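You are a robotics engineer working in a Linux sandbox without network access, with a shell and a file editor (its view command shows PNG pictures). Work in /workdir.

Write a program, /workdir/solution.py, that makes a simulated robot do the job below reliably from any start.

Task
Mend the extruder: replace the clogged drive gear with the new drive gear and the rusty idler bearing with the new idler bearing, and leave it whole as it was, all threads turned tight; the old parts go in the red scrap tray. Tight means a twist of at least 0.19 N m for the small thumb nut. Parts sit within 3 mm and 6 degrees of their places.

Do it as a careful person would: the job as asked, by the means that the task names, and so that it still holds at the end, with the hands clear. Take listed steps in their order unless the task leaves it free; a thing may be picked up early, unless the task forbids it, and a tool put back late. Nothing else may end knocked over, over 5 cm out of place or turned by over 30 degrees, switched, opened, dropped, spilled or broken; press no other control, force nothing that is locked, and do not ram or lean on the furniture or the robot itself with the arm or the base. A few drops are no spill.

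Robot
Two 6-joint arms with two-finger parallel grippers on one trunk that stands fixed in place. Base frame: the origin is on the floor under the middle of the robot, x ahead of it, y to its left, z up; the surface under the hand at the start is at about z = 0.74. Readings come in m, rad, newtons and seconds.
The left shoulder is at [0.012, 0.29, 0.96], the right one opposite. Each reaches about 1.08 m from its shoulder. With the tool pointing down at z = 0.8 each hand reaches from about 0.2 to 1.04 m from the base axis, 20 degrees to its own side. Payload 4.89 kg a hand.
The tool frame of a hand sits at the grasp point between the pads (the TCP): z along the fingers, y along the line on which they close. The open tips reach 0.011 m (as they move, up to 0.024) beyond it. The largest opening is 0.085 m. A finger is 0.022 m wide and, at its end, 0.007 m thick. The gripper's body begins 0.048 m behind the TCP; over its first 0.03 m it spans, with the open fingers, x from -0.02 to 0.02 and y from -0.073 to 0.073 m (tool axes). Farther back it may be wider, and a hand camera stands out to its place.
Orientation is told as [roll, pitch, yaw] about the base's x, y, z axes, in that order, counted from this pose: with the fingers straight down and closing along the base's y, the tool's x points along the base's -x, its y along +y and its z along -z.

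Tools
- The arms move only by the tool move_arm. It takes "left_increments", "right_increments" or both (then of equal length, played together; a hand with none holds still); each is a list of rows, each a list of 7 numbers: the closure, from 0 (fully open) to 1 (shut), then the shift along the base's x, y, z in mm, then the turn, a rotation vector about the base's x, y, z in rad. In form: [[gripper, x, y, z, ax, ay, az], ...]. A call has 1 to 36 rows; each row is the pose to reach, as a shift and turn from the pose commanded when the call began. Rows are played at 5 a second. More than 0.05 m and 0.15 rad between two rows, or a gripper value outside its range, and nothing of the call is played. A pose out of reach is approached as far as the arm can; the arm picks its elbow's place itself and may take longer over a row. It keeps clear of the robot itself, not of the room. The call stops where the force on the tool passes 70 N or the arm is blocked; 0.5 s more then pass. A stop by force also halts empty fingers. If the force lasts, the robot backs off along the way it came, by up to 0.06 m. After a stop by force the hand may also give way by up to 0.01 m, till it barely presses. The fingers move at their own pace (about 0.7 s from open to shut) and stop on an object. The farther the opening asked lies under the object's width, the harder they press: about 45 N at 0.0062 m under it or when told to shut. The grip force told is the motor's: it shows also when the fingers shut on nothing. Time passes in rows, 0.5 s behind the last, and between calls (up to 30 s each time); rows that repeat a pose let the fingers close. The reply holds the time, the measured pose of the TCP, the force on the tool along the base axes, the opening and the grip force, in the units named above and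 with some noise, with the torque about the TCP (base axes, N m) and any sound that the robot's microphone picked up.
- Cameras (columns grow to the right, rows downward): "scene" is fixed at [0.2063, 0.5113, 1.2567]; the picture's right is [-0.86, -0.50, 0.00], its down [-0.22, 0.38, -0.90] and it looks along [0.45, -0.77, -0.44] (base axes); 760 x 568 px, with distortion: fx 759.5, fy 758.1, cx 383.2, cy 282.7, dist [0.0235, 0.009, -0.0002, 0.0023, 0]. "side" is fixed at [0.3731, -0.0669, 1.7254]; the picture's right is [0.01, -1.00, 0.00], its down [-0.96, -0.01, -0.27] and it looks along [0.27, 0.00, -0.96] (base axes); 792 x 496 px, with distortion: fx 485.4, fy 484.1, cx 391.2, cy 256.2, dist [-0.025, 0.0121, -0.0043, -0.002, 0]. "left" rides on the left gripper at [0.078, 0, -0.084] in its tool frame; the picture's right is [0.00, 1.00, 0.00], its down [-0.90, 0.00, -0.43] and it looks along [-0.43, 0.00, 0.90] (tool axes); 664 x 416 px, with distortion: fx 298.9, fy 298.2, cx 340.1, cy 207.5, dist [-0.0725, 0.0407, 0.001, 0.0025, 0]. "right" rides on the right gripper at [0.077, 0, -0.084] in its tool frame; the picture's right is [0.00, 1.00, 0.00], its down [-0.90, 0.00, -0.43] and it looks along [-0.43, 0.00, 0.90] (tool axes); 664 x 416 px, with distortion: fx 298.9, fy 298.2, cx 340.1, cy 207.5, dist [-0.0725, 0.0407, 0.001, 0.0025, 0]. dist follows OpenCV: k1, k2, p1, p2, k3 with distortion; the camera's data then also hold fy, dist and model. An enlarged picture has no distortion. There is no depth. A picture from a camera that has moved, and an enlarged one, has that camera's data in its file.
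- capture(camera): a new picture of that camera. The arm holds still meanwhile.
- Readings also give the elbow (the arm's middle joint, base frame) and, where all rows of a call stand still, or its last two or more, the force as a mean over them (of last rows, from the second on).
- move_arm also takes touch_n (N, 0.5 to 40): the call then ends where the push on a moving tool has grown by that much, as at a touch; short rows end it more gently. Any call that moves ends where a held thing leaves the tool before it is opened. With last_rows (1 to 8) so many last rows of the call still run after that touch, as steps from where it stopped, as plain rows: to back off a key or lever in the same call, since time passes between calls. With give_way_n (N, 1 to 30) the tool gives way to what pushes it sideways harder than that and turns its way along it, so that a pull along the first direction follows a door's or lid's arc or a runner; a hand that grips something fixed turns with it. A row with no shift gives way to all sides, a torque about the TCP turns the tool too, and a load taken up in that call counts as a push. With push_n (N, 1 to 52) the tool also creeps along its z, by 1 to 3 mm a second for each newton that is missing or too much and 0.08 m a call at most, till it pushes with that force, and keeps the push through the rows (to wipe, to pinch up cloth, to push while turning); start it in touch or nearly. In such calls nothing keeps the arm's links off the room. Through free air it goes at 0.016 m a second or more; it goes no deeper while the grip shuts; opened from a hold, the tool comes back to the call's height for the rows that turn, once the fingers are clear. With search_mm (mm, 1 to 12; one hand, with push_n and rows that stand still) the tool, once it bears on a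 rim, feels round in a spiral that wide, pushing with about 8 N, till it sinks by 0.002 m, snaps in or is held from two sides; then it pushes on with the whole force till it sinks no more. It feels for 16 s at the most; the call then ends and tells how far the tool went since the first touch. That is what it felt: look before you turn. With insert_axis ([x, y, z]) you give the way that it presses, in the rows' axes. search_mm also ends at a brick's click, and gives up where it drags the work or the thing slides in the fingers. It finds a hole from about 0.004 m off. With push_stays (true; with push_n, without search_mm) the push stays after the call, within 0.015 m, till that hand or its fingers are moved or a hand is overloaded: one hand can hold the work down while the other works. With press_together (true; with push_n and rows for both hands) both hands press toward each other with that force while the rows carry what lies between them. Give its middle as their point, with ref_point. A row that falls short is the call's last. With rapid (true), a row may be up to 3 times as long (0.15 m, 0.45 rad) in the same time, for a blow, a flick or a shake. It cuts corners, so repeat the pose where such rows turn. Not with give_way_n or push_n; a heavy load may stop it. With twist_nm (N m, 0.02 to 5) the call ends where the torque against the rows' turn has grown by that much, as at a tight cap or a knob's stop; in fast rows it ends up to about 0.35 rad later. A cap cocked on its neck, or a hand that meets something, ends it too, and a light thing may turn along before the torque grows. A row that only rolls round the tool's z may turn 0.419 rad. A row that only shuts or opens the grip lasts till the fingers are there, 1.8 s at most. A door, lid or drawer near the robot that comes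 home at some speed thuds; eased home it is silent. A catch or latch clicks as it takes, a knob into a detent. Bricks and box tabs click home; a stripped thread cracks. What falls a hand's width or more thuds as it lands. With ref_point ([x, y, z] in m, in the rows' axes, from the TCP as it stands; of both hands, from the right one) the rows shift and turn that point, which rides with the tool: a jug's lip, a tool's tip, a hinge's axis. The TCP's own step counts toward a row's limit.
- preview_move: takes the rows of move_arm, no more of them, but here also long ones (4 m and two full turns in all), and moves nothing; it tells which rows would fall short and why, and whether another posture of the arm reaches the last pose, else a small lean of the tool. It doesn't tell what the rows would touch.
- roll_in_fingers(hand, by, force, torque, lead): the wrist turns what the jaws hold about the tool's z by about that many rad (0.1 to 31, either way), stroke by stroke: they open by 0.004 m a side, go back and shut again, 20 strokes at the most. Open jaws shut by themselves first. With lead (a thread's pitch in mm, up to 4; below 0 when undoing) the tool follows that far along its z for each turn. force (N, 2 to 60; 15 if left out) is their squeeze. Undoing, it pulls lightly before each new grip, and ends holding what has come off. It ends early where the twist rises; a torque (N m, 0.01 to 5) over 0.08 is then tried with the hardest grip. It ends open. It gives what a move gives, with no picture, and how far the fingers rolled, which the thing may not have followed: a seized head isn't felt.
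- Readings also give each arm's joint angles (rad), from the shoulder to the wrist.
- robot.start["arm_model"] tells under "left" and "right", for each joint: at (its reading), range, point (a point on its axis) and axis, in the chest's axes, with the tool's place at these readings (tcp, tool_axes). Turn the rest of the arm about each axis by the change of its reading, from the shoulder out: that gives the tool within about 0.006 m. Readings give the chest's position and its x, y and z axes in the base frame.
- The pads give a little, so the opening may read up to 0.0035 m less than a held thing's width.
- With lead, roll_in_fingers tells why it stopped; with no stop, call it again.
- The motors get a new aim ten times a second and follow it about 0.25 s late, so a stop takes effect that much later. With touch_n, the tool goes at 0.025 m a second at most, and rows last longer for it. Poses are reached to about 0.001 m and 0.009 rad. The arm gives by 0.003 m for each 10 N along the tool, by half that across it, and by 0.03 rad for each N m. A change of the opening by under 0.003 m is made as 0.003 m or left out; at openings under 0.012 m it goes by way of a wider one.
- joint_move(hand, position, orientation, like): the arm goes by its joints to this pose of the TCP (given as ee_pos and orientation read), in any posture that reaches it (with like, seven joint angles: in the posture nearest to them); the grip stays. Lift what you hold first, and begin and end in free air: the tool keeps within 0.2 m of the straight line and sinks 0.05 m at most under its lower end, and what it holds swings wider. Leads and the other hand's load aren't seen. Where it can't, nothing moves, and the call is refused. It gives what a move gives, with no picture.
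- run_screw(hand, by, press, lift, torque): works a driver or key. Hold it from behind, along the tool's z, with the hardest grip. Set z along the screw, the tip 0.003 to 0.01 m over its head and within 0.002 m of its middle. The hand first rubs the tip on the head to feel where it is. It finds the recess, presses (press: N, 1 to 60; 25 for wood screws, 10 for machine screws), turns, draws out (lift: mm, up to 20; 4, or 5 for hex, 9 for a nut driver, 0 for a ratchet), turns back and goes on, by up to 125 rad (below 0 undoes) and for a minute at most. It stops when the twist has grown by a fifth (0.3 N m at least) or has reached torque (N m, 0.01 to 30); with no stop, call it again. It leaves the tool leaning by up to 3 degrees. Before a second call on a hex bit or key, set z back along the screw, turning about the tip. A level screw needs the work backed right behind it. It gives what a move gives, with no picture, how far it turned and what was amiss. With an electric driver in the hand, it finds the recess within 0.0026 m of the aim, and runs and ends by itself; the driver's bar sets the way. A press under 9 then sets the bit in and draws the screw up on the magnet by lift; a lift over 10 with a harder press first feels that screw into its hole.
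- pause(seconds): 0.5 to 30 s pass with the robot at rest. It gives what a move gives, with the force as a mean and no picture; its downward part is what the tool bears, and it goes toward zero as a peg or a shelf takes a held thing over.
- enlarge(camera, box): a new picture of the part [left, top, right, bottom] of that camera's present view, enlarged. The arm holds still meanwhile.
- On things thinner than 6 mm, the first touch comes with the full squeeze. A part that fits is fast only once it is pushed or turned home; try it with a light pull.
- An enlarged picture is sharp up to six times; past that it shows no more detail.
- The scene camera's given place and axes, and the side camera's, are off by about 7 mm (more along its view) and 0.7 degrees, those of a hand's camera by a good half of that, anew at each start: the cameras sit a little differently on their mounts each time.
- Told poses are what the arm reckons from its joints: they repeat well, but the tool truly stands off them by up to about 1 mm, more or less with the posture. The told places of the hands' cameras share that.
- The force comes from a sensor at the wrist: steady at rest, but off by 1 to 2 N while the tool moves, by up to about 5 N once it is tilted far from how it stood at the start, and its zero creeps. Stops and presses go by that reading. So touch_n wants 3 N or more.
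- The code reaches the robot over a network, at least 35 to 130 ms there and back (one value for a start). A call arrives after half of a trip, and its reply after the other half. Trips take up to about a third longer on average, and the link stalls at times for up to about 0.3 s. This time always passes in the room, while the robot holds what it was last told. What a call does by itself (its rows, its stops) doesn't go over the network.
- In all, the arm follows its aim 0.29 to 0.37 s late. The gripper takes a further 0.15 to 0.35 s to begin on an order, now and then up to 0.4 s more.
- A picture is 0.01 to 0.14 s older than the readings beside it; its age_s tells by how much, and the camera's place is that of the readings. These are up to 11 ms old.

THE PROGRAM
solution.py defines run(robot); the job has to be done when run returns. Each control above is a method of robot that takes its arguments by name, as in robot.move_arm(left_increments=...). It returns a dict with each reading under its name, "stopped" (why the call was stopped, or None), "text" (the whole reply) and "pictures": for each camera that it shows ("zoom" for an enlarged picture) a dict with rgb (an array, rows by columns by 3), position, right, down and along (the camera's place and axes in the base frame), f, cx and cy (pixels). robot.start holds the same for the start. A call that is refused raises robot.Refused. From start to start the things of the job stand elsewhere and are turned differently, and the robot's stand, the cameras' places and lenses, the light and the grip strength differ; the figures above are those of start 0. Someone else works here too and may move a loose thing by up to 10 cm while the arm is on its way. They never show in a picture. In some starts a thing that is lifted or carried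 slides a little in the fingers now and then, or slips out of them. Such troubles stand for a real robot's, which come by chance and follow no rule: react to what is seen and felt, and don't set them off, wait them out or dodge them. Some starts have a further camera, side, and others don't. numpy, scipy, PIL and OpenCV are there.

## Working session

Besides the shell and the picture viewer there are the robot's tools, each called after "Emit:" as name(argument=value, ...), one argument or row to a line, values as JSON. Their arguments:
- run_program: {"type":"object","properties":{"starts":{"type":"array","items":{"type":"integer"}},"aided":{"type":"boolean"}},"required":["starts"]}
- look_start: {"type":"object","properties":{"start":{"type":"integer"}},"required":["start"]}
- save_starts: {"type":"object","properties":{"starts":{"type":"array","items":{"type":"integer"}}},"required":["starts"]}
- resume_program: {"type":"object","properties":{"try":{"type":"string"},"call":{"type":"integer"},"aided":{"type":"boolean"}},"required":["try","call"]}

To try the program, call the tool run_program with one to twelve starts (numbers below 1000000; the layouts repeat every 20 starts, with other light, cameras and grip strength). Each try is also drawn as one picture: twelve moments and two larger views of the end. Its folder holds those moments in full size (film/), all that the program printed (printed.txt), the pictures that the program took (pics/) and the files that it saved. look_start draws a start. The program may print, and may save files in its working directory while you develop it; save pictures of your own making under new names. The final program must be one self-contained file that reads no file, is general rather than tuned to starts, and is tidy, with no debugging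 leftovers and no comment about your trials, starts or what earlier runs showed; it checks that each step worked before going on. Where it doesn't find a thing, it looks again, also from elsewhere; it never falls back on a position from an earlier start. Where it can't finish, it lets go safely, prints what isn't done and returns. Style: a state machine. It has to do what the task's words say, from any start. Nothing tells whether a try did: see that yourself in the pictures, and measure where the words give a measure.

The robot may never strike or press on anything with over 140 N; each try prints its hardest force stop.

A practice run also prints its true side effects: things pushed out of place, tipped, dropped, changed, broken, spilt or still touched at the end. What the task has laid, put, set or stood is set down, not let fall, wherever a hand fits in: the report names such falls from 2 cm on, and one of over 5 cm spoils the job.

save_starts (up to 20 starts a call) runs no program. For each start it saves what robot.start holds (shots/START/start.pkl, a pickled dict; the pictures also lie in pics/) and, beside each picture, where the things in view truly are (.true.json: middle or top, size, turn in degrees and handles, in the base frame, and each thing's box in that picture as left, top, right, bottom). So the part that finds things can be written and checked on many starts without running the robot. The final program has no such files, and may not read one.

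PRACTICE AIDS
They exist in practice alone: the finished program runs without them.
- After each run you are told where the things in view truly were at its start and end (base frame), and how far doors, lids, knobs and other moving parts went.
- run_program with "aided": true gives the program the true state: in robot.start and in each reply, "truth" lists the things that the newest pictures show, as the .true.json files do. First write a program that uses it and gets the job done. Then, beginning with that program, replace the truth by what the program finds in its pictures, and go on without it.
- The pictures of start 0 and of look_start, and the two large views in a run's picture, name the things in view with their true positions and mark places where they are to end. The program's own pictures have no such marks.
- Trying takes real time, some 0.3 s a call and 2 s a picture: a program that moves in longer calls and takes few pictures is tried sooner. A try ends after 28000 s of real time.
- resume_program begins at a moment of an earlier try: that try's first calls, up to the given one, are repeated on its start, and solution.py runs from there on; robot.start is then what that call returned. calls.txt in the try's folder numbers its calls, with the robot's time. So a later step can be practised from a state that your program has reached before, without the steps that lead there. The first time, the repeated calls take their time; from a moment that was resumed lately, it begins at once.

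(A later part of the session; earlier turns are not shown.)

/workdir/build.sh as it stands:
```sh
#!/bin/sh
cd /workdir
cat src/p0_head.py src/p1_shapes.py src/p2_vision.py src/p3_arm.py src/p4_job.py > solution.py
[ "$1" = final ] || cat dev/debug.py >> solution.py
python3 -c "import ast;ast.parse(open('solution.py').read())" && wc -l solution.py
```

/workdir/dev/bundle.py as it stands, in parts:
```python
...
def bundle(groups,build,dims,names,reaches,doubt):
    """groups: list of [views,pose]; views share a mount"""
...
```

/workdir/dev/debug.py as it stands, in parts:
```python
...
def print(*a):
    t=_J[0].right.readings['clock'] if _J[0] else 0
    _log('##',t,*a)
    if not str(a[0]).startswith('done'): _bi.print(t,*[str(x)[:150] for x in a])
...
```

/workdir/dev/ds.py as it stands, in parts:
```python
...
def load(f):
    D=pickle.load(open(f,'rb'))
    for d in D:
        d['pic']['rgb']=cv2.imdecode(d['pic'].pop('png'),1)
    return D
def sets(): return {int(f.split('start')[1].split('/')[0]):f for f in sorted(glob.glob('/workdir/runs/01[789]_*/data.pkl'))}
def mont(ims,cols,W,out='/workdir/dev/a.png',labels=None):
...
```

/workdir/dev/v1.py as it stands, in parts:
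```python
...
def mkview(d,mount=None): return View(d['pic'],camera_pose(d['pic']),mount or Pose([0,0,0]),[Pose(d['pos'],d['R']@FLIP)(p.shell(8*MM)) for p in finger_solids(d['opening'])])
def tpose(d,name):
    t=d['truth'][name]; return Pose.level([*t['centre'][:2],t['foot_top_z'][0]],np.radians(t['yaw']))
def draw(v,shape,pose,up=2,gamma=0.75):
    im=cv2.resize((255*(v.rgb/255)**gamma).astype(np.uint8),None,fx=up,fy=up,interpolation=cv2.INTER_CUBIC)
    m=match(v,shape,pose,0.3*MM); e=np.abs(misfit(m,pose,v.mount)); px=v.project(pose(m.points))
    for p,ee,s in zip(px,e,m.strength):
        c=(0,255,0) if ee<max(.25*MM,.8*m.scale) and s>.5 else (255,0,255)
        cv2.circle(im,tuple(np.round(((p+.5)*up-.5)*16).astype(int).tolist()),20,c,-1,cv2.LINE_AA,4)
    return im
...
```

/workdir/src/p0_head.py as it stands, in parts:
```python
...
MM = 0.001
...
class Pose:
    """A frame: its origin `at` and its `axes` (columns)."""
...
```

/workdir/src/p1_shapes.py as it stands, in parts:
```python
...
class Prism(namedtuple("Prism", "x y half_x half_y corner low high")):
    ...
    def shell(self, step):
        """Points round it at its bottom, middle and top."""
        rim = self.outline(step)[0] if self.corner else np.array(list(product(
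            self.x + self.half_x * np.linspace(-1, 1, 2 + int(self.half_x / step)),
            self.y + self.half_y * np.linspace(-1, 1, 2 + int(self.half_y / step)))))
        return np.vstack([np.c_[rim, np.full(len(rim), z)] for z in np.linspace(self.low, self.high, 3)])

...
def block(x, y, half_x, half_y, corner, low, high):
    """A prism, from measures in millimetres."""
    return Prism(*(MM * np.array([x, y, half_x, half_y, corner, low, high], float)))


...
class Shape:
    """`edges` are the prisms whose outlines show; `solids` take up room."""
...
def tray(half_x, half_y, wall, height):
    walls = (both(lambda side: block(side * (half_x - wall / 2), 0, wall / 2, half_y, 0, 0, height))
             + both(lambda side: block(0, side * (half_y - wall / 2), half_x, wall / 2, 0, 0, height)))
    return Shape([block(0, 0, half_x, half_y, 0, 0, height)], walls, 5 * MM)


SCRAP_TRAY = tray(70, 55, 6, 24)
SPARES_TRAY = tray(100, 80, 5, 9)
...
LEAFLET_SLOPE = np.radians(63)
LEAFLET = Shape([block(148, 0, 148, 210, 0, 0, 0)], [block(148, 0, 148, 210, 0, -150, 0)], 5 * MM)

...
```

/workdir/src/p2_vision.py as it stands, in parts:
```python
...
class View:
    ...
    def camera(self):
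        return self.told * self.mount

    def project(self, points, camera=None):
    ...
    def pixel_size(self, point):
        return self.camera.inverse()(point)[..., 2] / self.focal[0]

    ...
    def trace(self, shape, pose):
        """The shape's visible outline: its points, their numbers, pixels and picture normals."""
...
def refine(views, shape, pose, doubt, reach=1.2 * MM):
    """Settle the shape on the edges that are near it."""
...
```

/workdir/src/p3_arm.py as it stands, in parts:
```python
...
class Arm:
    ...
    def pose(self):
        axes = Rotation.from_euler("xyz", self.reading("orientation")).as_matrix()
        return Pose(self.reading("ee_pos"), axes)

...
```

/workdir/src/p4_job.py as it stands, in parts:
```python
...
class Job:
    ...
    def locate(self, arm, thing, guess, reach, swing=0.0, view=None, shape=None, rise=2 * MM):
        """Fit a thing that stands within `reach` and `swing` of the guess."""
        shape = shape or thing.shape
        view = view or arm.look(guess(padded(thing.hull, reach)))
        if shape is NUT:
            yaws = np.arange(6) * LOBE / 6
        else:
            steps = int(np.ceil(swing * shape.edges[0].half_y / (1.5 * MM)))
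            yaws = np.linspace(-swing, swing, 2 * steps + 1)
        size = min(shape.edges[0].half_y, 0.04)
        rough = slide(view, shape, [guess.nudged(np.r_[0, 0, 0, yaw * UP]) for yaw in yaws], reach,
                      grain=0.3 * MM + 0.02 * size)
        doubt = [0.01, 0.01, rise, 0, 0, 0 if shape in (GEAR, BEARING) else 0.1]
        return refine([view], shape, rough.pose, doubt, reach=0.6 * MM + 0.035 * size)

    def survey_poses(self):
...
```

```bash
cd /workdir && sed -n 421,900p src/p4_job.py; cat dev/debug.py
```

```text
        def foot():
            return self.body.pose.inverse()(arm.pose(arm.grip.at))[2]

        arm.move(over(part.entry + 4 * MM))
        if arm.feel(over(depth)) and foot() > part.entry - 2.2 * MM:
            arm.push(9, 3, search_mm=2.5)
            if foot() > part.entry - 2.2 * MM:
                raise Trouble(f"the {part.name} did not go onto its peg")
            if foot() > depth + 2 * MM:
                arm.feel(over(depth))
        return foot()

    # ---- the states ----------------------------------------------------------

    def survey(self):
        for arm in (self.left, self.right):
            arm.move(Pose(at_height(arm.aim.at, max(arm.aim.at[2], TABLE + self.OVER_LEAFLET)), arm.aim.axes),
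                     settle=False)
        self.find(self.leaflet, self.body, self.scrap, self.spares, self.new_gear, self.new_bearing)

    def calibrate(self, arm):
        """Learn how the camera sits from views round the extruder, and the table's height from a touch."""
        self.rest(self.other(arm))
        shape, matches, views = self.body_shape(with_parts=True), [], []
        for yaw, offset in ((0.0, [0.0, -0.03, 0.26]), (-1.6, [0.02, 0.0, 0.16]),
                            (0.0, [0.02, 0.04, 0.16]), (1.6, [0.02, 0.0, 0.16])):
            yaw *= -arm.sign
            centre = Pose.level(at_height(self.body.pose.at, arm.table), yaw)
            self.travel(arm, centre * Pose(offset), width=arm.WIDEST)
            guess = Pose.level(centre.at, self.body.pose.yaw)
            view = arm.look(guess(padded(self.body.hull, 10 * MM)))
            rough = self.locate(arm, self.body, guess, 0.025, 0.04, view, shape, rise=0.02)
            fit = refine([view], shape, rough.pose, [0.01, 0.01, 0.01, 0.02, 0.02, 0.05])
            if fit.quality < self.GOOD_FIT:
                self.find(self.body)
                raise Trouble("the extruder was not where it had been")
            matches.append(match(view, shape, fit.pose, 0.4 * MM))
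            views.append(view)

        def solve(pose, rise):
            mount = arm.mount
            for tolerance in (20 * MM, 3 * MM, 0.5 * MM, 0.3 * MM):
                pose, mount = adjust(matches, pose, mount, [0.1, 0.1, rise, 0, 0, 0.1] + [0.008] * 3 + [0.015] * 3,
                                     tolerance)
            if max(np.median(np.abs(misfit(found, pose, mount))) for found in matches) > 0.45 * MM:
                raise Trouble("the views of the extruder do not agree")
            return pose, mount

        pose, _ = solve(guess, 1 * MM)
        top = Pose.level(pose([0, 0, COVER_TOP + finger_length(0)]), arm.aim.yaw)
        arm.move(raised(top, 0.04), width=0.0, settle=False)
        arm.move(raised(top, 12 * MM), settle=False)
        if not arm.feel(raised(top, -12 * MM)):
            raise Trouble("the fingers did not find the cover")
        table = arm.pose.at[2] - finger_length(0) - COVER_TOP
        arm.move(raised(arm.aim, 0.05), settle=False)
        self.body.pose, arm.mount = solve(Pose(at_height(pose.at, table), pose.axes), 0)
        arm.table = table
        if arm.wood is None:
            arm.wood = self.wood_tint(arm.look())

    def wrist_end(self, arm, nut, rise, end):
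        """The hand's pose on a nut that stands `rise` above its seat, with the wrist at one end of its range."""
        foot = self.placed(nut).at + rise * UP
        return self.gripping(nut, foot, arm.middle_yaw(foot) + end * arm.WRIST_RANGE)

    def wind_to(self, arm, pose):
        """With the fingers open, roll the wrist round to this pose."""
        middle = arm.middle_yaw(pose.at)
        angle = wrap(pose.yaw - middle) - wrap(arm.aim.yaw - middle)
        rows = arm.roll(arm.aim, angle)
        arm.play(rows + arm.line(rows[-1], pose))

    def take_nut_off(self, nut):
        arm = self.right
        if nut.mounted:
            self.hover(arm, self.placed(nut).at, 0.0, nut.width + 10 * MM)
            self.measure_body(arm)
            self.wind_to(arm, raised(self.wrist_end(arm, nut, 0.0, -1), 0.025))
            self.close_on(arm, nut, self.wrist_end(arm, nut, 0.0, -1))
            sweep = 2 * arm.WRIST_RANGE
            lead = self.PITCH * sweep / (2 * np.pi)
            for stroke in range(1, 14):
                arm.play(arm.roll(arm.aim, sweep, lead))
                if stroke >= 8:
                    seat, nut.seat = nut.seat, raised(nut.seat, 6 * MM)
                    try:
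                        if self.draw_off(arm, nut, 2.5):
                            break
                    finally:
                        nut.seat = seat
                back = [arm.aim] + arm.roll(arm.aim, -sweep)
                arm.play(back + back[-1:], [nut.width + 8 * MM] * len(back) + [0.0])
            else:
                raise Trouble(f"the {nut.name} does not come off")
        if arm.held is nut:
            self.park_part(arm)

    def take_cover_off(self):
        arm, cover = self.right, self.cover
        if cover.mounted:
            self.hover(arm, self.body.pose.at, self.axis_yaw(arm), cover.width + 12 * MM)
            self.measure_body(arm)
            grip = self.gripping(cover, self.placed(cover).at, self.axis_yaw(arm), self.grip_lift(cover))
            arm.move(raised(grip, 0.02), settle=False)
            self.close_on(arm, cover, grip)
            if not self.draw_off(arm, cover, 6):
                raise Trouble("the cover does not come off")
        if arm.held is cover:
            self.park_part(arm)

    def tell_ends(self):
        """The extruder looks alike from both ends while it is closed; now the old parts tell them apart."""
        arm = self.right
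        self.hover(arm, self.body.pose.at, self.axis_yaw(arm), 0.04)
        self.measure_body(arm)
        view = arm.look(self.body.pose(self.cover.seat(self.cover.hull)))
        half_turn = Pose.level([0, 0, 0], np.pi)
        merits = [sum(refine([view], part.shape, pose * part.seat, [MM, MM, 0, 0, 0, 0], 0.5 * MM).quality
                      for part in (self.old_gear, self.old_bearing))
                  for pose in (self.body.pose, self.body.pose * half_turn)]
        if abs(merits[0] - merits[1]) < 0.2:
            raise Trouble("cannot tell the old gear from the old bearing")
        if merits[1] > merits[0]:
            self.body.pose = self.body.pose * half_turn
            for part in (self.cover, *self.nuts):
                part.seat = half_turn * part.seat
        self.ends_known = True

    def hold_down(self, arm):
        """Lean this hand in from the gear's end, astride the stud, and press on the deck."""
        frame = self.body.pose * Pose.level([-18 * MM, 0, DECK_TOP + 9 * MM], 0.0, -np.radians(52))
        pose = frame * Pose(finger_length(0) * UP)
        arm.move(raised(pose, 0.14), width=14 * MM, settle=False)
        arm.move(raised(pose, 0.04))
        if not arm.feel(raised(pose, -5 * MM), step=3 * MM) or arm.pose.at[2] > pose.at[2] + 3 * MM:
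            raise Trouble(f"the {arm.side} hand did not come down on the deck")
        arm.push(45, 10, push_stays=True)

    def release_hold(self, arm):
        start = arm.aim
        arm.play(arm.line(start, raised(start, 0.018), 4 * MM) + arm.line(raised(start, 0.018), raised(start, 0.15)))
        arm.move(arm.aim)

    def scrap_part(self, part):
        arm = self.right
        if part.mounted:
            yaw = self.body.pose.yaw + np.pi
            self.hover(arm, self.placed(part).at, yaw, part.width + 8 * MM)
            self.measure_body(arm)
            tight = part is self.old_bearing
            if tight:
                self.hold_down(self.left)
                self.measure_body(arm)
            outward = -6.5 * MM if tight else 7.5 * MM
            grip = self.gripping(part, self.placed(part).at, self.body.pose.yaw + np.pi,
                                 1.0 * MM if tight else 3.5 * MM, outward)
            arm.move(raised(grip, 0.022))
            self.close_on(arm, part, grip)
            free = self.draw_off(arm, part, 42 if tight else 6)
            if not free:
                raise Trouble(f"the {part.name} does not come off")
            if tight:
                arm.move(Pose(at_height(arm.aim.at, arm.table + self.TRAVEL), arm.aim.axes), settle=False)
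                self.release_hold(self.left)
        arm = self.fetch(part, self.scrap.pose.at)
        self.hover(arm, self.scrap.pose.at + [0.02, 0, 0], 0.0)
        fit = self.locate(arm, self.scrap, Pose(at_height(self.scrap.pose.at, arm.table), self.scrap.pose.axes),
                          0.015, 0.06)
        if fit.quality < self.GOOD_FIT:
            self.find(self.scrap)
            raise Trouble("the scrap tray was not where it had been")
        self.scrap.pose = fit.pose
        self.set_down(arm, self.scrap.pose([(22 if part is self.old_gear else -22) * MM, 0, 0]), 0.0)

    def fit_part(self, part):
        if not part.mounted:
            arm = self.fetch(part, self.body.pose.at)
            yaw = self.axis_yaw(arm)
            self.hover(arm, self.body.pose(part.seat.at), yaw)
            self.put_on(arm, part, yaw, max(part.seat.at[2], 66 * MM - self.grip_lift(part)))
            self.let_go(arm, 6 * MM)
            part.mounted = True
        else:
            arm = self.right
            self.hover(arm, self.placed(part).at, self.axis_yaw(arm), part.width + 8 * MM)
            self.measure_body(arm)
        self.press_home(arm, part)

    def press_home(self, arm, part):
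        """Press on the part's top with the finger tips, one each side of the peg."""
        outward = np.sign(part.seat.at[0]) * 3 * MM
        top = Pose.level(self.body.pose(part.seat([outward, 0, part.height + finger_length(0)])), self.axis_yaw(arm))
        start = Pose(at_height(top.at, arm.table + PEG_TOP + part.height + finger_length(0) + 3 * MM), top.axes)
        arm.move(Pose(at_height(arm.aim.at, start.at[2]), arm.aim.axes), settle=False)
        arm.move(start, width=12.5 * MM)
        arm.feel(raised(top, -4 * MM), step=2 * MM)
        for force in (30, 50):
            arm.push(force, 10)
            proud = arm.pose.at[2] - top.at[2]
            if proud < 1 * MM:
                break
        arm.play(arm.line(arm.aim, raised(arm.aim, force * 0.3 * MM + 3 * MM), 3 * MM))
        self.hover(arm, top.at, top.yaw, 0.04)
        if abs(proud) > 1.5 * MM:
            raise Trouble(f"the {part.name} is not in its seat")

    def put_cover_on(self):
        cover = self.cover
        arm = self.fetch(cover, self.body.pose.at)
        yaw = (self.body.pose * cover.seat).yaw - arm.grip.yaw
        self.hover(arm, self.body.pose.at, yaw)
        foot = self.put_on(arm, cover, yaw, DECK_TOP - 4 * MM)
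        if foot > DECK_TOP + 1.5 * MM:
            arm.push(12, 6)
            foot = self.body.pose.inverse()(arm.pose(arm.grip.at))[2]
            arm.play([raised(arm.aim, 3 * MM)])
        if foot > DECK_TOP + 1.5 * MM:
            raise Trouble("the cover does not go down onto the deck")
        self.let_go(arm)
        cover.mounted = True

    def put_nut_on(self, nut):
        if not nut.mounted:
            arm = self.fetch(nut, self.body.pose.at)
            self.hover(arm, self.body.pose(nut.seat.at), 0.0)
            self.put_on(arm, nut, 0.0, COVER_TOP + 6.5 * MM)
            self.let_go(arm)
            nut.mounted = True
        else:
            arm = self.right
        self.hover(arm, self.placed(nut).at, 0.0, nut.width + 10 * MM)
        self.measure_body(arm)
        rise = self.nut_rise(arm, nut)
        self.wind_to(arm, raised(self.wrist_end(arm, nut, rise, 1), 0.025))
        self.close_on(arm, nut, self.wrist_end(arm, nut, rise, 1))
        sweep = 2 * arm.WRIST_RANGE
        lead = self.PITCH * sweep / (2 * np.pi)
        light, wide = nut.width - 3 * MM, nut.width + 8 * MM
        for _ in range(12):
            drop = min(lead, rise)
            rise -= drop
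            met = arm.play([arm.aim] + arm.roll(arm.aim, -sweep, -drop), light, twist_nm=0.1)
            arm.set_fingers(wide)
            self.wind_to(arm, self.wrist_end(arm, nut, rise, 1))
            if met and self.tighten(arm, nut):
                break
        else:
            raise Trouble(f"the {nut.name} does not come tight")
        self.hover(arm, self.placed(nut).at, 0.0)
        self.measure_body(arm)
        if self.nut_rise(arm, nut) > 1.2 * MM:
            raise Trouble(f"the {nut.name} is tight but not down on the cover")

    def nut_rise(self, arm, nut):
        """How far the nut stands above its seat on the stud."""
        seat = self.placed(nut)
        view = arm.look(seat(padded(np.vstack([nut.hull, nut.hull + 12 * MM * UP]), 3 * MM)))
        guesses = [seat.nudged(np.r_[rise * UP, yaw * UP])
                   for rise in np.arange(0, 16) * MM for yaw in np.arange(6) * LOBE / 6]
        fit = refine([view], NUT, slide(view, NUT, guesses, 0.0).pose, [0.1 * MM, 0.1 * MM, 0.01, 0, 0, 0.1], 0.8 * MM)
        if fit.quality < 0.45:
            nut.mounted, nut.pose = False, None
            raise Trouble(f"the {nut.name} is not on its stud")
        return max(0.0, fit.pose.at[2] - seat.at[2])

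    def tighten(self, arm, nut):
        """Turn in small steps till the twist is enough; False if the nut still runs freely."""
        arm.play([arm.aim] * 2)
        zero = arm.reading("torque")[2]
        arm.set_fingers(0.0)
        twists = []
        for _ in range(16):
            arm.play([arm.aim.nudged(np.r_[0, 0, 0, -0.05 * UP])] * 2)
            twists.append(arm.reading("torque")[2] - zero)
            if min(twists[-2:]) > self.TIGHT - 0.04 and twists[-1] > self.TIGHT:
                break
        arm.set_fingers(nut.width + 8 * MM)
        tight = np.mean(twists[-2:]) > self.TIGHT_ENOUGH
        if not tight:
            self.wind_to(arm, Pose(arm.aim.at, self.wrist_end(arm, nut, 0.0, 1).axes))
        return tight

    def inspect(self):
        arm = self.right
        self.hover(arm, self.scrap.pose.at + [0.02, 0, 0], 0.0, arm.WIDEST)
        for part in (self.old_gear, self.old_bearing):
            if self.locate(arm, part, part.pose, 8 * MM).quality < 0.45:
                raise Trouble(f"the {part.name} is not where it was put")


def run(robot):
    Job(robot).run()


# ======================= development instrumentation =======================
import pickle as _pk, time as _tm, traceback as _tb, builtins as _bi
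_LOG=open('log.txt','w'); _DATA=[]; _T={}; _J=[None]; _T0=_tm.time(); _NC=[0]
np.set_printoptions(suppress=True,linewidth=250)
def _log(*a): _bi.print(*a,file=_LOG,flush=True)
def print(*a):
    t=_J[0].right.readings['clock'] if _J[0] else 0
    _log('##',t,*a)
    if not str(a[0]).startswith('done'): _bi.print(t,*[str(x)[:150] for x in a])
def _r(x,k=1,n=1): return np.round(np.asarray(x,float)*k,n).tolist()
class _Rob:
    def __init__(s,r): s._r=r; s.start=r.start; s.Refused=r.Refused
    def __getattr__(s,name):
        def f(**k):
            _NC[0]+=1
            o=getattr(s._r,name)(**k); t=o.get('truth') or []
            for x in (t['things'] if isinstance(t,dict) else t): _T[x['name']]=x
            s.last=o
            if name in('capture','enlarge'):
                p=dict(list(o['pictures'].values())[0]); p['png']=cv2.imencode('.png',p.pop('rgb'))[1]; j=_J[0]
                a=getattr(j,k['camera'],None) if j else None
                if isinstance(a,Arm):
                    _DATA.append(dict(call=_NC[0],hand=a.side,pic=p,pos=a.pose.at,R=a.pose.axes@np.diag([-1.,1,-1]),opening=a.opening,mount=(a.mount.at,a.mount.axes),camera=(a.camera.at,a.camera.axes),table=a.table,wood=a.wood,truth=list(t['things'] if isinstance(t,dict) else t),held=a.held and a.held.name,grip=a.grip and (a.grip.at,a.grip.axes),fits=[]))
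                _log(f'[{_NC[0]}] pic #{len(_DATA)-1}',name,k.get('box'))
            return o
        return f
def _where():
    return '<'.join([f.name for f in _tb.extract_stack()[::-1] if not f.name.startswith(('_','<')) and f.name not in('f','run')][:3])
_play=Arm.play
def _play2(s,poses,widths=None,**k):
    try: return _play(s,poses,widths,**k)
    finally:
        o=s.robot.last if hasattr(s.robot,'last') else {}
        extra=' | '.join(l for l in o.get('text','').split('chest axes')[-1].split('\n')[1:] if l and not l.startswith('stopped'))[:200]
        _log(f'[{_NC[0]}]',s.readings['clock'],s.side[0],_where(),len(poses),k or '','p',_r(s.pose.at,1000),'e',_r(s.pose.at-poses[-1].at,1000),'o',_r(s.reading('orientation'),1,3),'F',_r(s.force),'Tz',s.reading('torque')[2],'w',_r(s.opening,1000),s.readings[s.side+'_finger_force'],(o.get('stopped') or '')[:110],extra)
Arm.play=_play2
_refine=refine
def _refine2(views,shape,pose,doubt,reach=1.2*MM):
    f=_refine(views,shape,pose,doubt,reach)
    nm={id(v):k for k,v in globals().items() if isinstance(v,Shape)}.get(id(shape),'BODY')
    _log('    fit',_where(),nm,'q',round(f.quality,2),_r(f.pose.at,1000,2),'rpy',_r(Rotation.from_matrix(f.pose.axes).as_euler('xyz',degrees=True)))
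    if _DATA: _DATA[-1]['fits'].append((nm,[tuple(map(float,p)) for p in shape.edges],[tuple(map(float,p)) for p in shape.solids],f.pose.at,f.pose.axes,f.quality,_where()))
    return f
refine=_refine2
def run(robot):
    try:
        _J[0]=Job(_Rob(robot)); _J[0].run()
    except Exception:
        _log(_tb.format_exc()); _bi.print(_tb.format_exc()[-700:])
    finally:
        _pk.dump(_DATA,open('data.pkl','wb')); _bi.print('real',round(_tm.time()-_T0),'cpu',round(_tm.process_time()),'pics',len(_DATA))
```

```bash
cd /workdir && cat dev/v1.py dev/ds.py dev/bundle.py dev/t10.py dev/t11.py; ls runs | tail -30; python3 -c "
import json;d=json.load(open('shots/0/pics/000_side.true.json'));print(json.dumps(d)[:3000])"
```

```text
import sys; sys.path.insert(0,'/workdir/dev')
from ds import *
for f in ('p0_head','p1_shapes','p2_vision'): exec(open(f'/workdir/src/{f}.py').read())
FLIP=np.diag([-1.,1,-1])
def mkview(d,mount=None): return View(d['pic'],camera_pose(d['pic']),mount or Pose([0,0,0]),[Pose(d['pos'],d['R']@FLIP)(p.shell(8*MM)) for p in finger_solids(d['opening'])])
def tpose(d,name):
    t=d['truth'][name]; return Pose.level([*t['centre'][:2],t['foot_top_z'][0]],np.radians(t['yaw']))
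def draw(v,shape,pose,up=2,gamma=0.75):
    im=cv2.resize((255*(v.rgb/255)**gamma).astype(np.uint8),None,fx=up,fy=up,interpolation=cv2.INTER_CUBIC)
    m=match(v,shape,pose,0.3*MM); e=np.abs(misfit(m,pose,v.mount)); px=v.project(pose(m.points))
    for p,ee,s in zip(px,e,m.strength):
        c=(0,255,0) if ee<max(.25*MM,.8*m.scale) and s>.5 else (255,0,255)
        cv2.circle(im,tuple(np.round(((p+.5)*up-.5)*16).astype(int).tolist()),20,c,-1,cv2.LINE_AA,4)
    return im
def ortho(v,pose,z,hx,hy,res):
    X,Y=np.meshgrid(np.arange(-hx,hx,res)+res/2,-np.arange(-hy,hy,res)-res/2)
    uv=v.project(pose(np.dstack([X,Y,0*X+z]))).astype(np.float32)
    return np.clip(cv2.remap(v.rgb,uv[...,0],uv[...,1],cv2.INTER_CUBIC),0,255).astype(np.uint8)
def old(f,h='right',mount=None):
    from base import rot
    o=pickle.load(open('/workdir/runs/'+f+'.pkl','rb'))
    return mkview(dict(pic=list(o['pictures'].values())[0],pos=o[h+'_ee_pos'],R=rot(o[h+'_orientation']),opening=o[h+'_opening']),mount)
import pickle,glob,cv2,numpy as np
def load(f):
    D=pickle.load(open(f,'rb'))
    for d in D:
        d['pic']['rgb']=cv2.imdecode(d['pic'].pop('png'),1)
    return D
def sets(): return {int(f.split('start')[1].split('/')[0]):f for f in sorted(glob.glob('/workdir/runs/01[789]_*/data.pkl'))}
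def mont(ims,cols,W,out='/workdir/dev/a.png',labels=None):
    o=[]
    for i,im in enumerate(ims):
        H=int(W*ims[0].shape[0]/ims[0].shape[1])
        im=cv2.resize(np.ascontiguousarray(im[...,::-1]),(W,H),interpolation=cv2.INTER_AREA)
        if labels: cv2.putText(im,str(labels[i]),(3,12),0,.45,(255,0,255),1)
        o.append(im)
    while len(o)%cols: o.append(np.zeros_like(o[0]))
    cv2.imwrite(out,np.vstack([np.hstack(o[i:i+cols]) for i in range(0,len(o),cols)]))
exec(open('/workdir/dev/v1.py').read())
def dim_rates(m,shape,pose,names,build,dims):
    """d misfit / d dim, by the change of each outline along its normal and in height"""
    out=[]; n=shape.normals[m.numbers]; own=shape.owner[m.numbers]; E0=np.array(shape.edges)
    low=np.isclose(m.points[:,2],shape.lows[m.numbers])&~np.isclose(shape.lows,shape.highs)[m.numbers]
    e0=misfit(m,pose,m.view.mount)
    for k in names:
        d=(np.array(build({**dims,k:dims[k]+0.01})[0])-E0)[own]
        ax,ay=np.abs(n[:,0]),np.abs(n[:,1])
        dn=d[:,0]*n[:,0]+d[:,1]*n[:,1]+d[:,2]*ax+d[:,3]*ay+d[:,4]*(1-ax-ay)
        P=m.points+dn[:,None]*n+np.where(low,d[:,5],d[:,6])[:,None]*UP
        out.append((misfit(m._replace(points=P),pose,m.view.mount)-e0)/0.01)
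    return np.array(out).T
def bundle(groups,build,dims,names,reaches,doubt):
    """groups: list of [views,pose]; views share a mount"""
    for reach in reaches:
        S=Shape(*build(dims)); H=np.eye(len(names))*1e-1; g=np.zeros(len(names)); qs=[]; free=np.flatnonzero(doubt)
        for G in groups:
            views,pose=G; tol=max(reach*0.7,0.15*MM)
            ms=[match(v,S,pose,reach) for v in views]
            pose,mount=adjust(ms,pose,views[0].mount,doubt,tol); G[1]=pose
            for v in views: v.mount=mount
            f=lambda s: np.concatenate([misfit(m,pose.nudged(s[:6]),mount.nudged(s[6:])) for m in ms])
            e=f(np.zeros(12)); J=np.array([f(1e-5*np.eye(12)[i])-e for i in free]).T/1e-5
            K=np.vstack([dim_rates(m,S,pose,names,build,dims) for m in ms])
            w=np.concatenate([m.strength for m in ms])/(1+(e/tol)**2)**2/(0.5*MM)**2
            A=J.T@(w[:,None]*J)+np.diag(1/np.array(doubt)[free]**2); B=J.T@(w[:,None]*K)
            H+=K.T@(w[:,None]*K)-B.T@np.linalg.solve(A,B); g+=K.T@(w*e)-B.T@np.linalg.solve(A,J.T@(w*e))
            qs.append(np.mean(np.abs(e)<0.25*MM))
        st=-np.linalg.solve(H,g)*1.5
        for k,s in zip(names,st): dims[k]+=s
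        print(reach,'q',np.round(np.mean(qs),3),np.round(min(qs),3),{k:round(float(dims[k]),2) for k in names},flush=True)
    return dims
def run(robot):
    b=B(robot); h='right'; b.g[h]=G(0.03)
    ex=np.array([0.5496,-0.068,0.]); yaw=np.radians(28.7); u=np.array([np.cos(yaw),np.sin(yaw),0]); Z=np.array([0,0,1.])
    R=rot([0,0,yaw])
    p=ex-u*0.014
    b.go(h,p+Z*0.85,R,step=0.01,g=G(0.0125)); b.go(h,p+Z*0.835,step=0.002,touch_n=4); b.brief('top',h)
    o=mv(b,h,[[b.g[h],0,0,0,0,0,0]]*10,push_n=40); b.brief('pushed',h)
    o=mv(b,h,[[b.g[h],0,0,0,0,0,0]]*5,push_n=40); b.brief('pushed',h)
    o=mv(b,h,[[b.g[h],0,0,z,0,0,0] for z in(3,6,9,12,15,30,60)]); b.brief('relax',h)
    o=b.call('capture',camera=h); print([(t['name'],t.get('centre')) for t in o['truth']][:6])
    ex[:2]=np.mean([thing(o,n)[0]['centre'][:2] for n in('new drive gear','new idler bearing','extruder body')],0)
    c=np.array([0.42,-0.12,0])
    b.go(h,c+Z*0.875,rot([0,0,0]),g=G(0.045)); b.go(h,c+Z*0.7802,step=0.02); b.go(h,g=1); b.go(h,c+Z*0.89)
    b.go(h,ex+Z*0.89,R)
    b.go(h,ex+Z*0.832,step=0.003,touch_n=5); b.brief('cover',h)
    assert b.pos(h)[2]<0.84
    b.go(h,g=G(0.045)); b.go(h,ex+Z*0.89)
    o=snap(b,h,'cover',ex+Z*0.82,w=110); print([(t['name'],t.get('centre')) for t in o['truth']][:6])
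    c=np.array([0.42,-0.2,0])
    b.go(h,c+Z*0.875,rot([0,0,0]),g=G(0.04)); b.go(h,c+Z*0.765,step=0.02); b.go(h,g=1); b.go(h,c+Z*0.88)
    p=ex-u*0.0372
    b.go(h,p+Z*0.88)
    spin(b,h,-2.7)
    b.go(h,p+Z*0.865,rot([0,0,b.last[h+'_orientation'][2]]))
    snap(b,h,'nut_held',b.pos(h)-Z*0.018,w=70)
    b.go(h,p+Z*0.845,step=0.002,touch_n=4); b.brief('nut on',h)
    snap(b,h,'nut_on',b.pos(h)-Z*0.018,w=70)
    N=14; A=5.3; L=A/2/np.pi
    mv(b,h,[[1,0,0,-1,0,0,0]]); b.brief('press',h)
    for k in range(10):
        o=mv(b,h,[[1,0,0,0,0,0,0]])
        o=mv(b,h,[[1,0,0,-L*i/N,0,0,-A*i/N] for i in range(1,N+1)],twist_nm=0.1)
        b.brief(' turned',h); print([(t['centre'],t['yaw']) for t in b.call('capture',camera=h)['truth'] if t['name'] in('small thumb nut','extruder body')])
        if o['stopped']: break
        g=G(0.033)
        o=mv(b,h,[[g,0,0,0,0,0,0]]+[[g,0,0,0,0,0,A*i/N] for i in range(1,N+1)])
def run(robot):
    b=B(robot); h='right'; b.g[h]=1
    for i in range(22):
        o=mv(b,h,[[1,0,0,0,0,0,-0.03]]*3)
        s=f"{i} {o[h+'_orientation'][2]} {o[h+'_torque']} {o[h+'_wrist_force']} {o['stopped']} {tail(o)}"
        if i%3==2: s+=str([(t['centre'],t['yaw']) for t in b.call('capture',camera=h)['truth'] if t['name'] in('small thumb nut','extruder body') and t['centre'][2]>0.78])
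        print(s)
002_start20
003_start20
004_start20
005_start20
006_start20
007_start20
008_start20
009_start20
010_start20
011_start20
012_start20
013_start20
014_start20
017_start101
017_start102
017_start103
017_start104
018_start105
018_start106
018_start107
018_start108
018_start109
018_start110
018_start111
018_start112
018_start113
018_start114
018_start115
018_start116
{"time_s": 0.0, "things": [{"name": "extruder body", "centre": [0.549, -0.067, 0.787], "size": [0.12, 0.1, 0.095], "yaw": -152.0, "tilt": 0, "foot_top_z": [0.74, 0.835], "box": [360, 265, 428, 336]}, {"name": "new drive gear", "centre": [0.665, -0.197, 0.747], "size": [0.018, 0.018, 0.014], "yaw": -149.0, "tilt": 0, "foot_top_z": [0.74, 0.754], "box": [452, 241, 462, 251]}, {"name": "new idler bearing", "centre": [0.72, 0.107, 0.749], "size": [0.022, 0.022, 0.01], "yaw": 66.0, "tilt": 0, "foot_top_z": [0.744, 0.754], "box": [308, 213, 319, 224]}, {"name": "extruder cover", "centre": [0.549, -0.067, 0.807], "size": [0.092, 0.032, 0.026], "yaw": -152.0, "tilt": 0, "foot_top_z": [0.794, 0.82], "box": [377, 270, 411, 317]}, {"name": "small thumb nut", "centre": [0.582, -0.049, 0.826], "size": [0.025, 0.025, 0.012], "yaw": -152.0, "tilt": 0, "foot_top_z": [0.82, 0.832], "box": [378, 269, 392, 283]}, {"name": "small thumb nut", "centre": [0.516, -0.084, 0.826], "size": [0.025, 0.025, 0.012], "yaw": -152.0, "tilt": 0, "foot_top_z": [0.82, 0.832], "box": [396, 303, 409, 317]}, {"name": "clogged drive gear", "centre": [0.559, -0.062, 0.801], "size": [0.018, 0.018, 0.014], "yaw": -152.0, "tilt": 0, "foot_top_z": [0.794, 0.808], "box": [388, 285, 395, 292]}, {"name": "rusty idler bearing", "centre": [0.539, -0.072, 0.801], "size": [0.022, 0.022, 0.01], "yaw": -152.0, "tilt": 0, "foot_top_z": [0.796, 0.806],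 "box": [393, 295, 400, 303]}, {"name": "red scrap tray", "top": [0.69, -0.353, 0.744], "size": [0.128, 0.098], "yaw": -73.0}, {"name": "scrap tray", "centre": [0.69, -0.353, 0.752], "size": [0.14, 0.11, 0.024], "yaw": -73.0, "tilt": 0, "foot_top_z": [0.74, 0.764], "box": [490, 201, 573, 270]}, {"name": "extruder spares tray", "centre": [0.668, 0.143, 0.744], "size": [0.2, 0.16, 0.009], "yaw": -91.0, "tilt": 0, "foot_top_z": [0.74, 0.749], "box": [250, 205, 345, 282]}, {"name": "leaflet", "centre": [0.911, -0.074, 0.873], "size": [0.42, 0.193, 0.265], "yaw": -80.0, "tilt": 0, "foot_top_z": [0.74, 1.005], "box": [276, 22, 514, 193]}]}
```

```bash
cd /workdir && sed -i 's/^LEAFLET_SLOPE = .*/LEAFLET_SLOPE = np.radians(60)/' src/p1_shapes.py && cat > dev/f1.py <<'E'
exec(open('/workdir/dev/v1.py').read())
cal=pickle.load(open('/workdir/dev/cal.pkl','rb'))
S=sets()
print(type(cal), list(cal.items())[0])
D=load(S[105]); print([(d['tag'],d['hand']) for d in D]); print(D[0].keys(), list(D[0]['truth'].keys()))
E
python3 dev/f1.py
```

```text
<class 'dict'> ((101, 'left'), (array([ 0.00154735,  0.00496554, -0.00627165]), array([[ 0.99994152,  0.00703351,  0.00821492],
       [-0.00702451,  0.9999747 , -0.00112404],
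       [-0.00822262,  0.00106627,  0.99996563]]), array([ 0.54281651, -0.10871288,  0.74      ]), array([[ 0.77313127,  0.63424604,  0.        ],
       [-0.63424604,  0.77313127,  0.        ],
       [ 0.        ,  0.        ,  1.        ]])))
[('survey', 'left'), ('survey', 'right'), ('far new drive gear', 'left'), ('far new idler bearing', 'left'), ('ahead', 'left'), ('ahead', 'right'), ('wide', 'right'), ('cal0', 'right'), ('cal1', 'right'), ('cal2', 'right'), ('cal3', 'right'), ('cal4', 'right'), ('wide', 'left'), ('cal0', 'left'), ('cal1', 'left'), ('cal2', 'left'), ('cal3', 'left'), ('cal4', 'left'), ('near new drive gear', 'left'), ('near new idler bearing', 'left')]
dict_keys(['tag', 'hand', 'pic', 'pos', 'R', 'opening', 'q', 'truth']) ['extruder body', 'new drive gear', 'new idler bearing', 'extruder cover', 'small thumb nut', 'clogged drive gear', 'rusty idler bearing', 'red scrap tray', 'extruder spares tray', 'scrap tray', 'leaflet']
```

```bash
cd /workdir && cat > dev/f1.py <<'E'
exec(open('/workdir/dev/v1.py').read())
cal=pickle.load(open('/workdir/dev/cal.pkl','rb'))
S=sets(); ims=[];lab=[]
for s in (101,103,105,107,109,111):
    D=load(S[s]); 
    for name,shape in (('scrap tray',SCRAP_TRAY),('extruder spares tray',SPARES_TRAY)):
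        best=None
        for d in D:
            if name not in d['truth']: continue
            c=cal[(s,d['hand'])]; v=mkview(d,Pose(c[0],c[1])); p=tpose(d,name)
            n=len(v.trace(shape,p)[0])/len(shape.points); sc=v.pixel_size(p.at)
            if n>0.8 and (best is None or sc<best[0]): best=(sc,v,p,d['tag'])
        if best is None: continue
        sc,v,p,tag=best
        im=draw(v,shape,p,up=3); px=v.project(p(np.vstack([q.shell(8*MM) for q in shape.solids])))*3
        c=(px.min(0)+px.max(0))/2; r=(px.max(0)-px.min(0)).max()/2+20
        ims.append(cv2.getRectSubPix(im,(int(2*r),int(2*r)),tuple(map(float,c)))); lab.append(f'{s} {tag}')
mont(ims,4,450,labels=lab)
E
python3 dev/f1.py
```

```text
(no output)
```

View /workdir/dev/a.png

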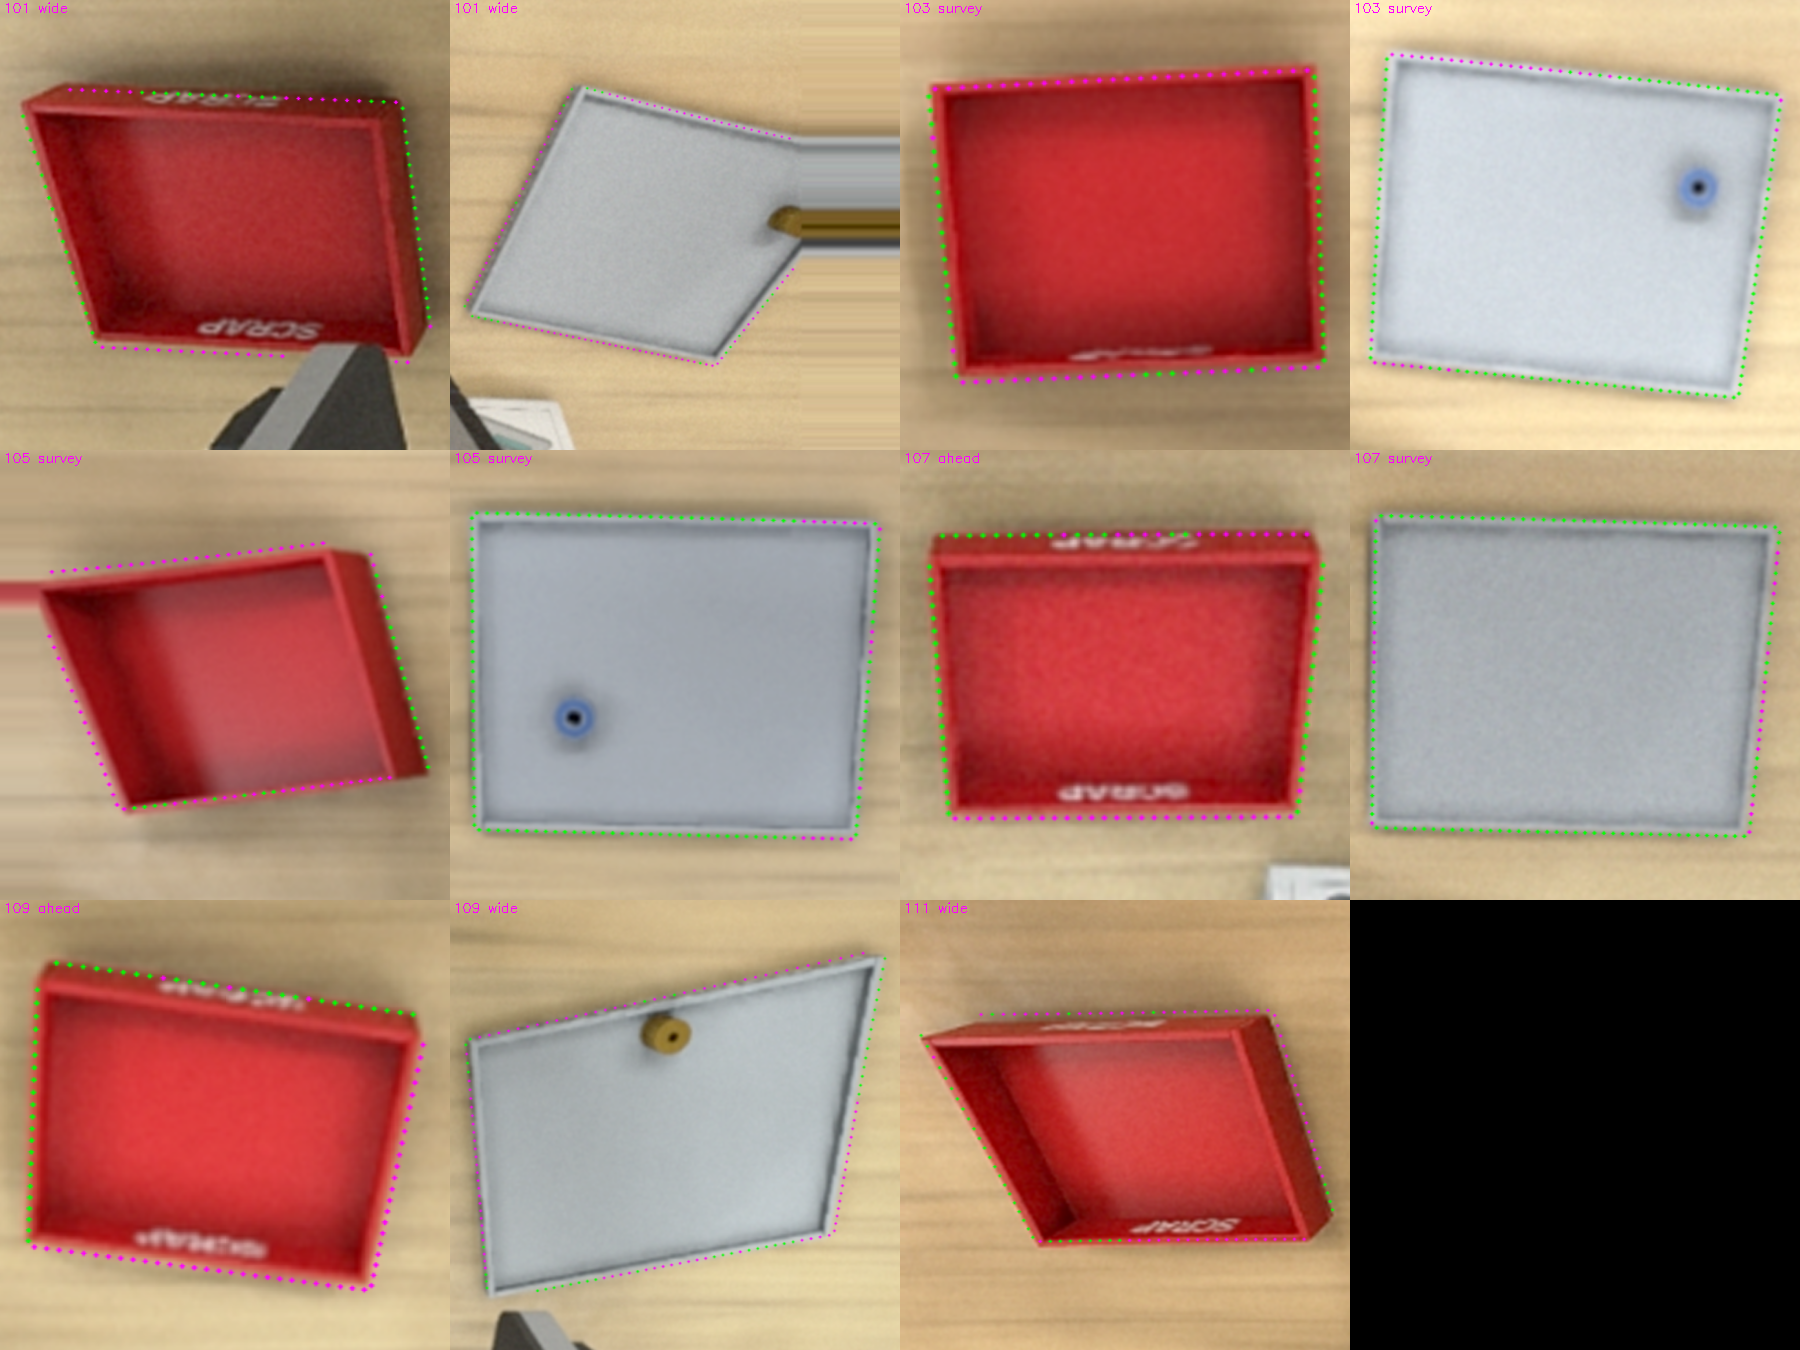

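```bash
cd /workdir && cat > dev/f2.py <<'E'
exec(open('/workdir/dev/bundle.py').read())
cal=pickle.load(open('/workdir/dev/cal.pkl','rb'))
S=sets(); G={'scrap tray':[],'extruder spares tray':[]}
for s in S:
    D=load(S[s]); 
    for name,shape in (('scrap tray',SCRAP_TRAY),('extruder spares tray',SPARES_TRAY)):
        for d in D:
            if name not in d['truth'] or (s,d['hand']) not in cal or d['tag'] not in('survey','wide','ahead'): continue
            c=cal[(s,d['hand'])]; v=mkview(d,Pose(c[0],c[1])); p=tpose(d,name)
            n=len(v.trace(shape,p)[0])/len(shape.points)
            if n>0.8: G[name].append([[v],refine([v],shape,p,[.01,.01,0,0,0,.1],2*MM).pose])
for name,dims in (('scrap tray',dict(hx=70,hy=55,lo=0.01,hi=24)),('extruder spares tray',dict(hx=100,hy=80,lo=0.01,hi=9))):
    print(name,len(G[name]))
    def build(d): 
        e=[block(0,0,d['hx'],d['hy'],0,d['lo'],d['hi'])]; return e,e,5*MM
    bundle(G[name],build,dims,list(dims),[1.5*MM,1*MM,.7*MM,.7*MM],[.01,.01,0,0,0,.1]+[0]*6)
E
python3 dev/f2.py
```

```text
scrap tray 31
0.0015 q 0.322 0.12 {'hx': 69.47, 'hy': 54.73, 'lo': 3.65, 'hi': 25.36}
0.001 q 0.41 0.12 {'hx': 69.18, 'hy': 54.43, 'lo': 6.95, 'hi': 27.66}
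0.0007 q 0.373 0.15 {'hx': 69.19, 'hy': 54.39, 'lo': 7.56, 'hi': 27.91}
0.0007 q 0.42 0.15 {'hx': 69.14, 'hy': 54.36, 'lo': 7.83, 'hi': 28.18}
extruder spares tray 29
0.0015 q 0.509 0.231 {'hx': 99.78, 'hy': 79.74, 'lo': 2.42, 'hi': 10.6}
0.001 q 0.514 0.205 {'hx': 99.94, 'hy': 79.88, 'lo': 1.27, 'hi': 9.82}
0.0007 q 0.524 0.235 {'hx': 100.18, 'hy': 80.1, 'lo': -0.63, 'hi': 8.65}
0.0007 q 0.509 0.185 {'hx': 100.23, 'hy': 80.14, 'lo': -1.23, 'hi': 8.42}
```

```bash
cd /workdir && python3 - <<'E'
import re
p='src/p1_shapes.py'; s=open(p).read()
s=s.replace("SCRAP_TRAY = tray(70, 55, 6, 24)","SCRAP_TRAY = tray(69.3, 54.3, 5.5, 24)")
s=s.replace("LEAFLET = Shape([block(148, 0, 148, 210, 0, 0, 0)], [block(148, 0, 148, 210, 0, -150, 0)], 5 * MM)","LEAFLET = Shape([block(153, 0, 148, 210, 0, 0, 0)], [block(153, 0, 153, 210, 0, -150, 0)], 5 * MM)")
open(p,'w').write(s)
p='src/p4_job.py'; s=open(p).read()
s=s.replace("""        return refine([view], shape, rough.pose, doubt, reach=0.6 * MM + 0.035 * size)
""","""        fit = refine([view], shape, rough.pose, doubt, reach=0.6 * MM + 0.035 * size)
        if thing in (self.leaflet, self.scrap, self.spares):
            ray = fit.pose.at - view.camera.at
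            fit.pose.at += ray * (guess.at[2] - fit.pose.at[2]) / ray[2]
        return fit
""")
open(p,'w').write(s)
E
./build.sh
```

```text
1436 solution.py
```

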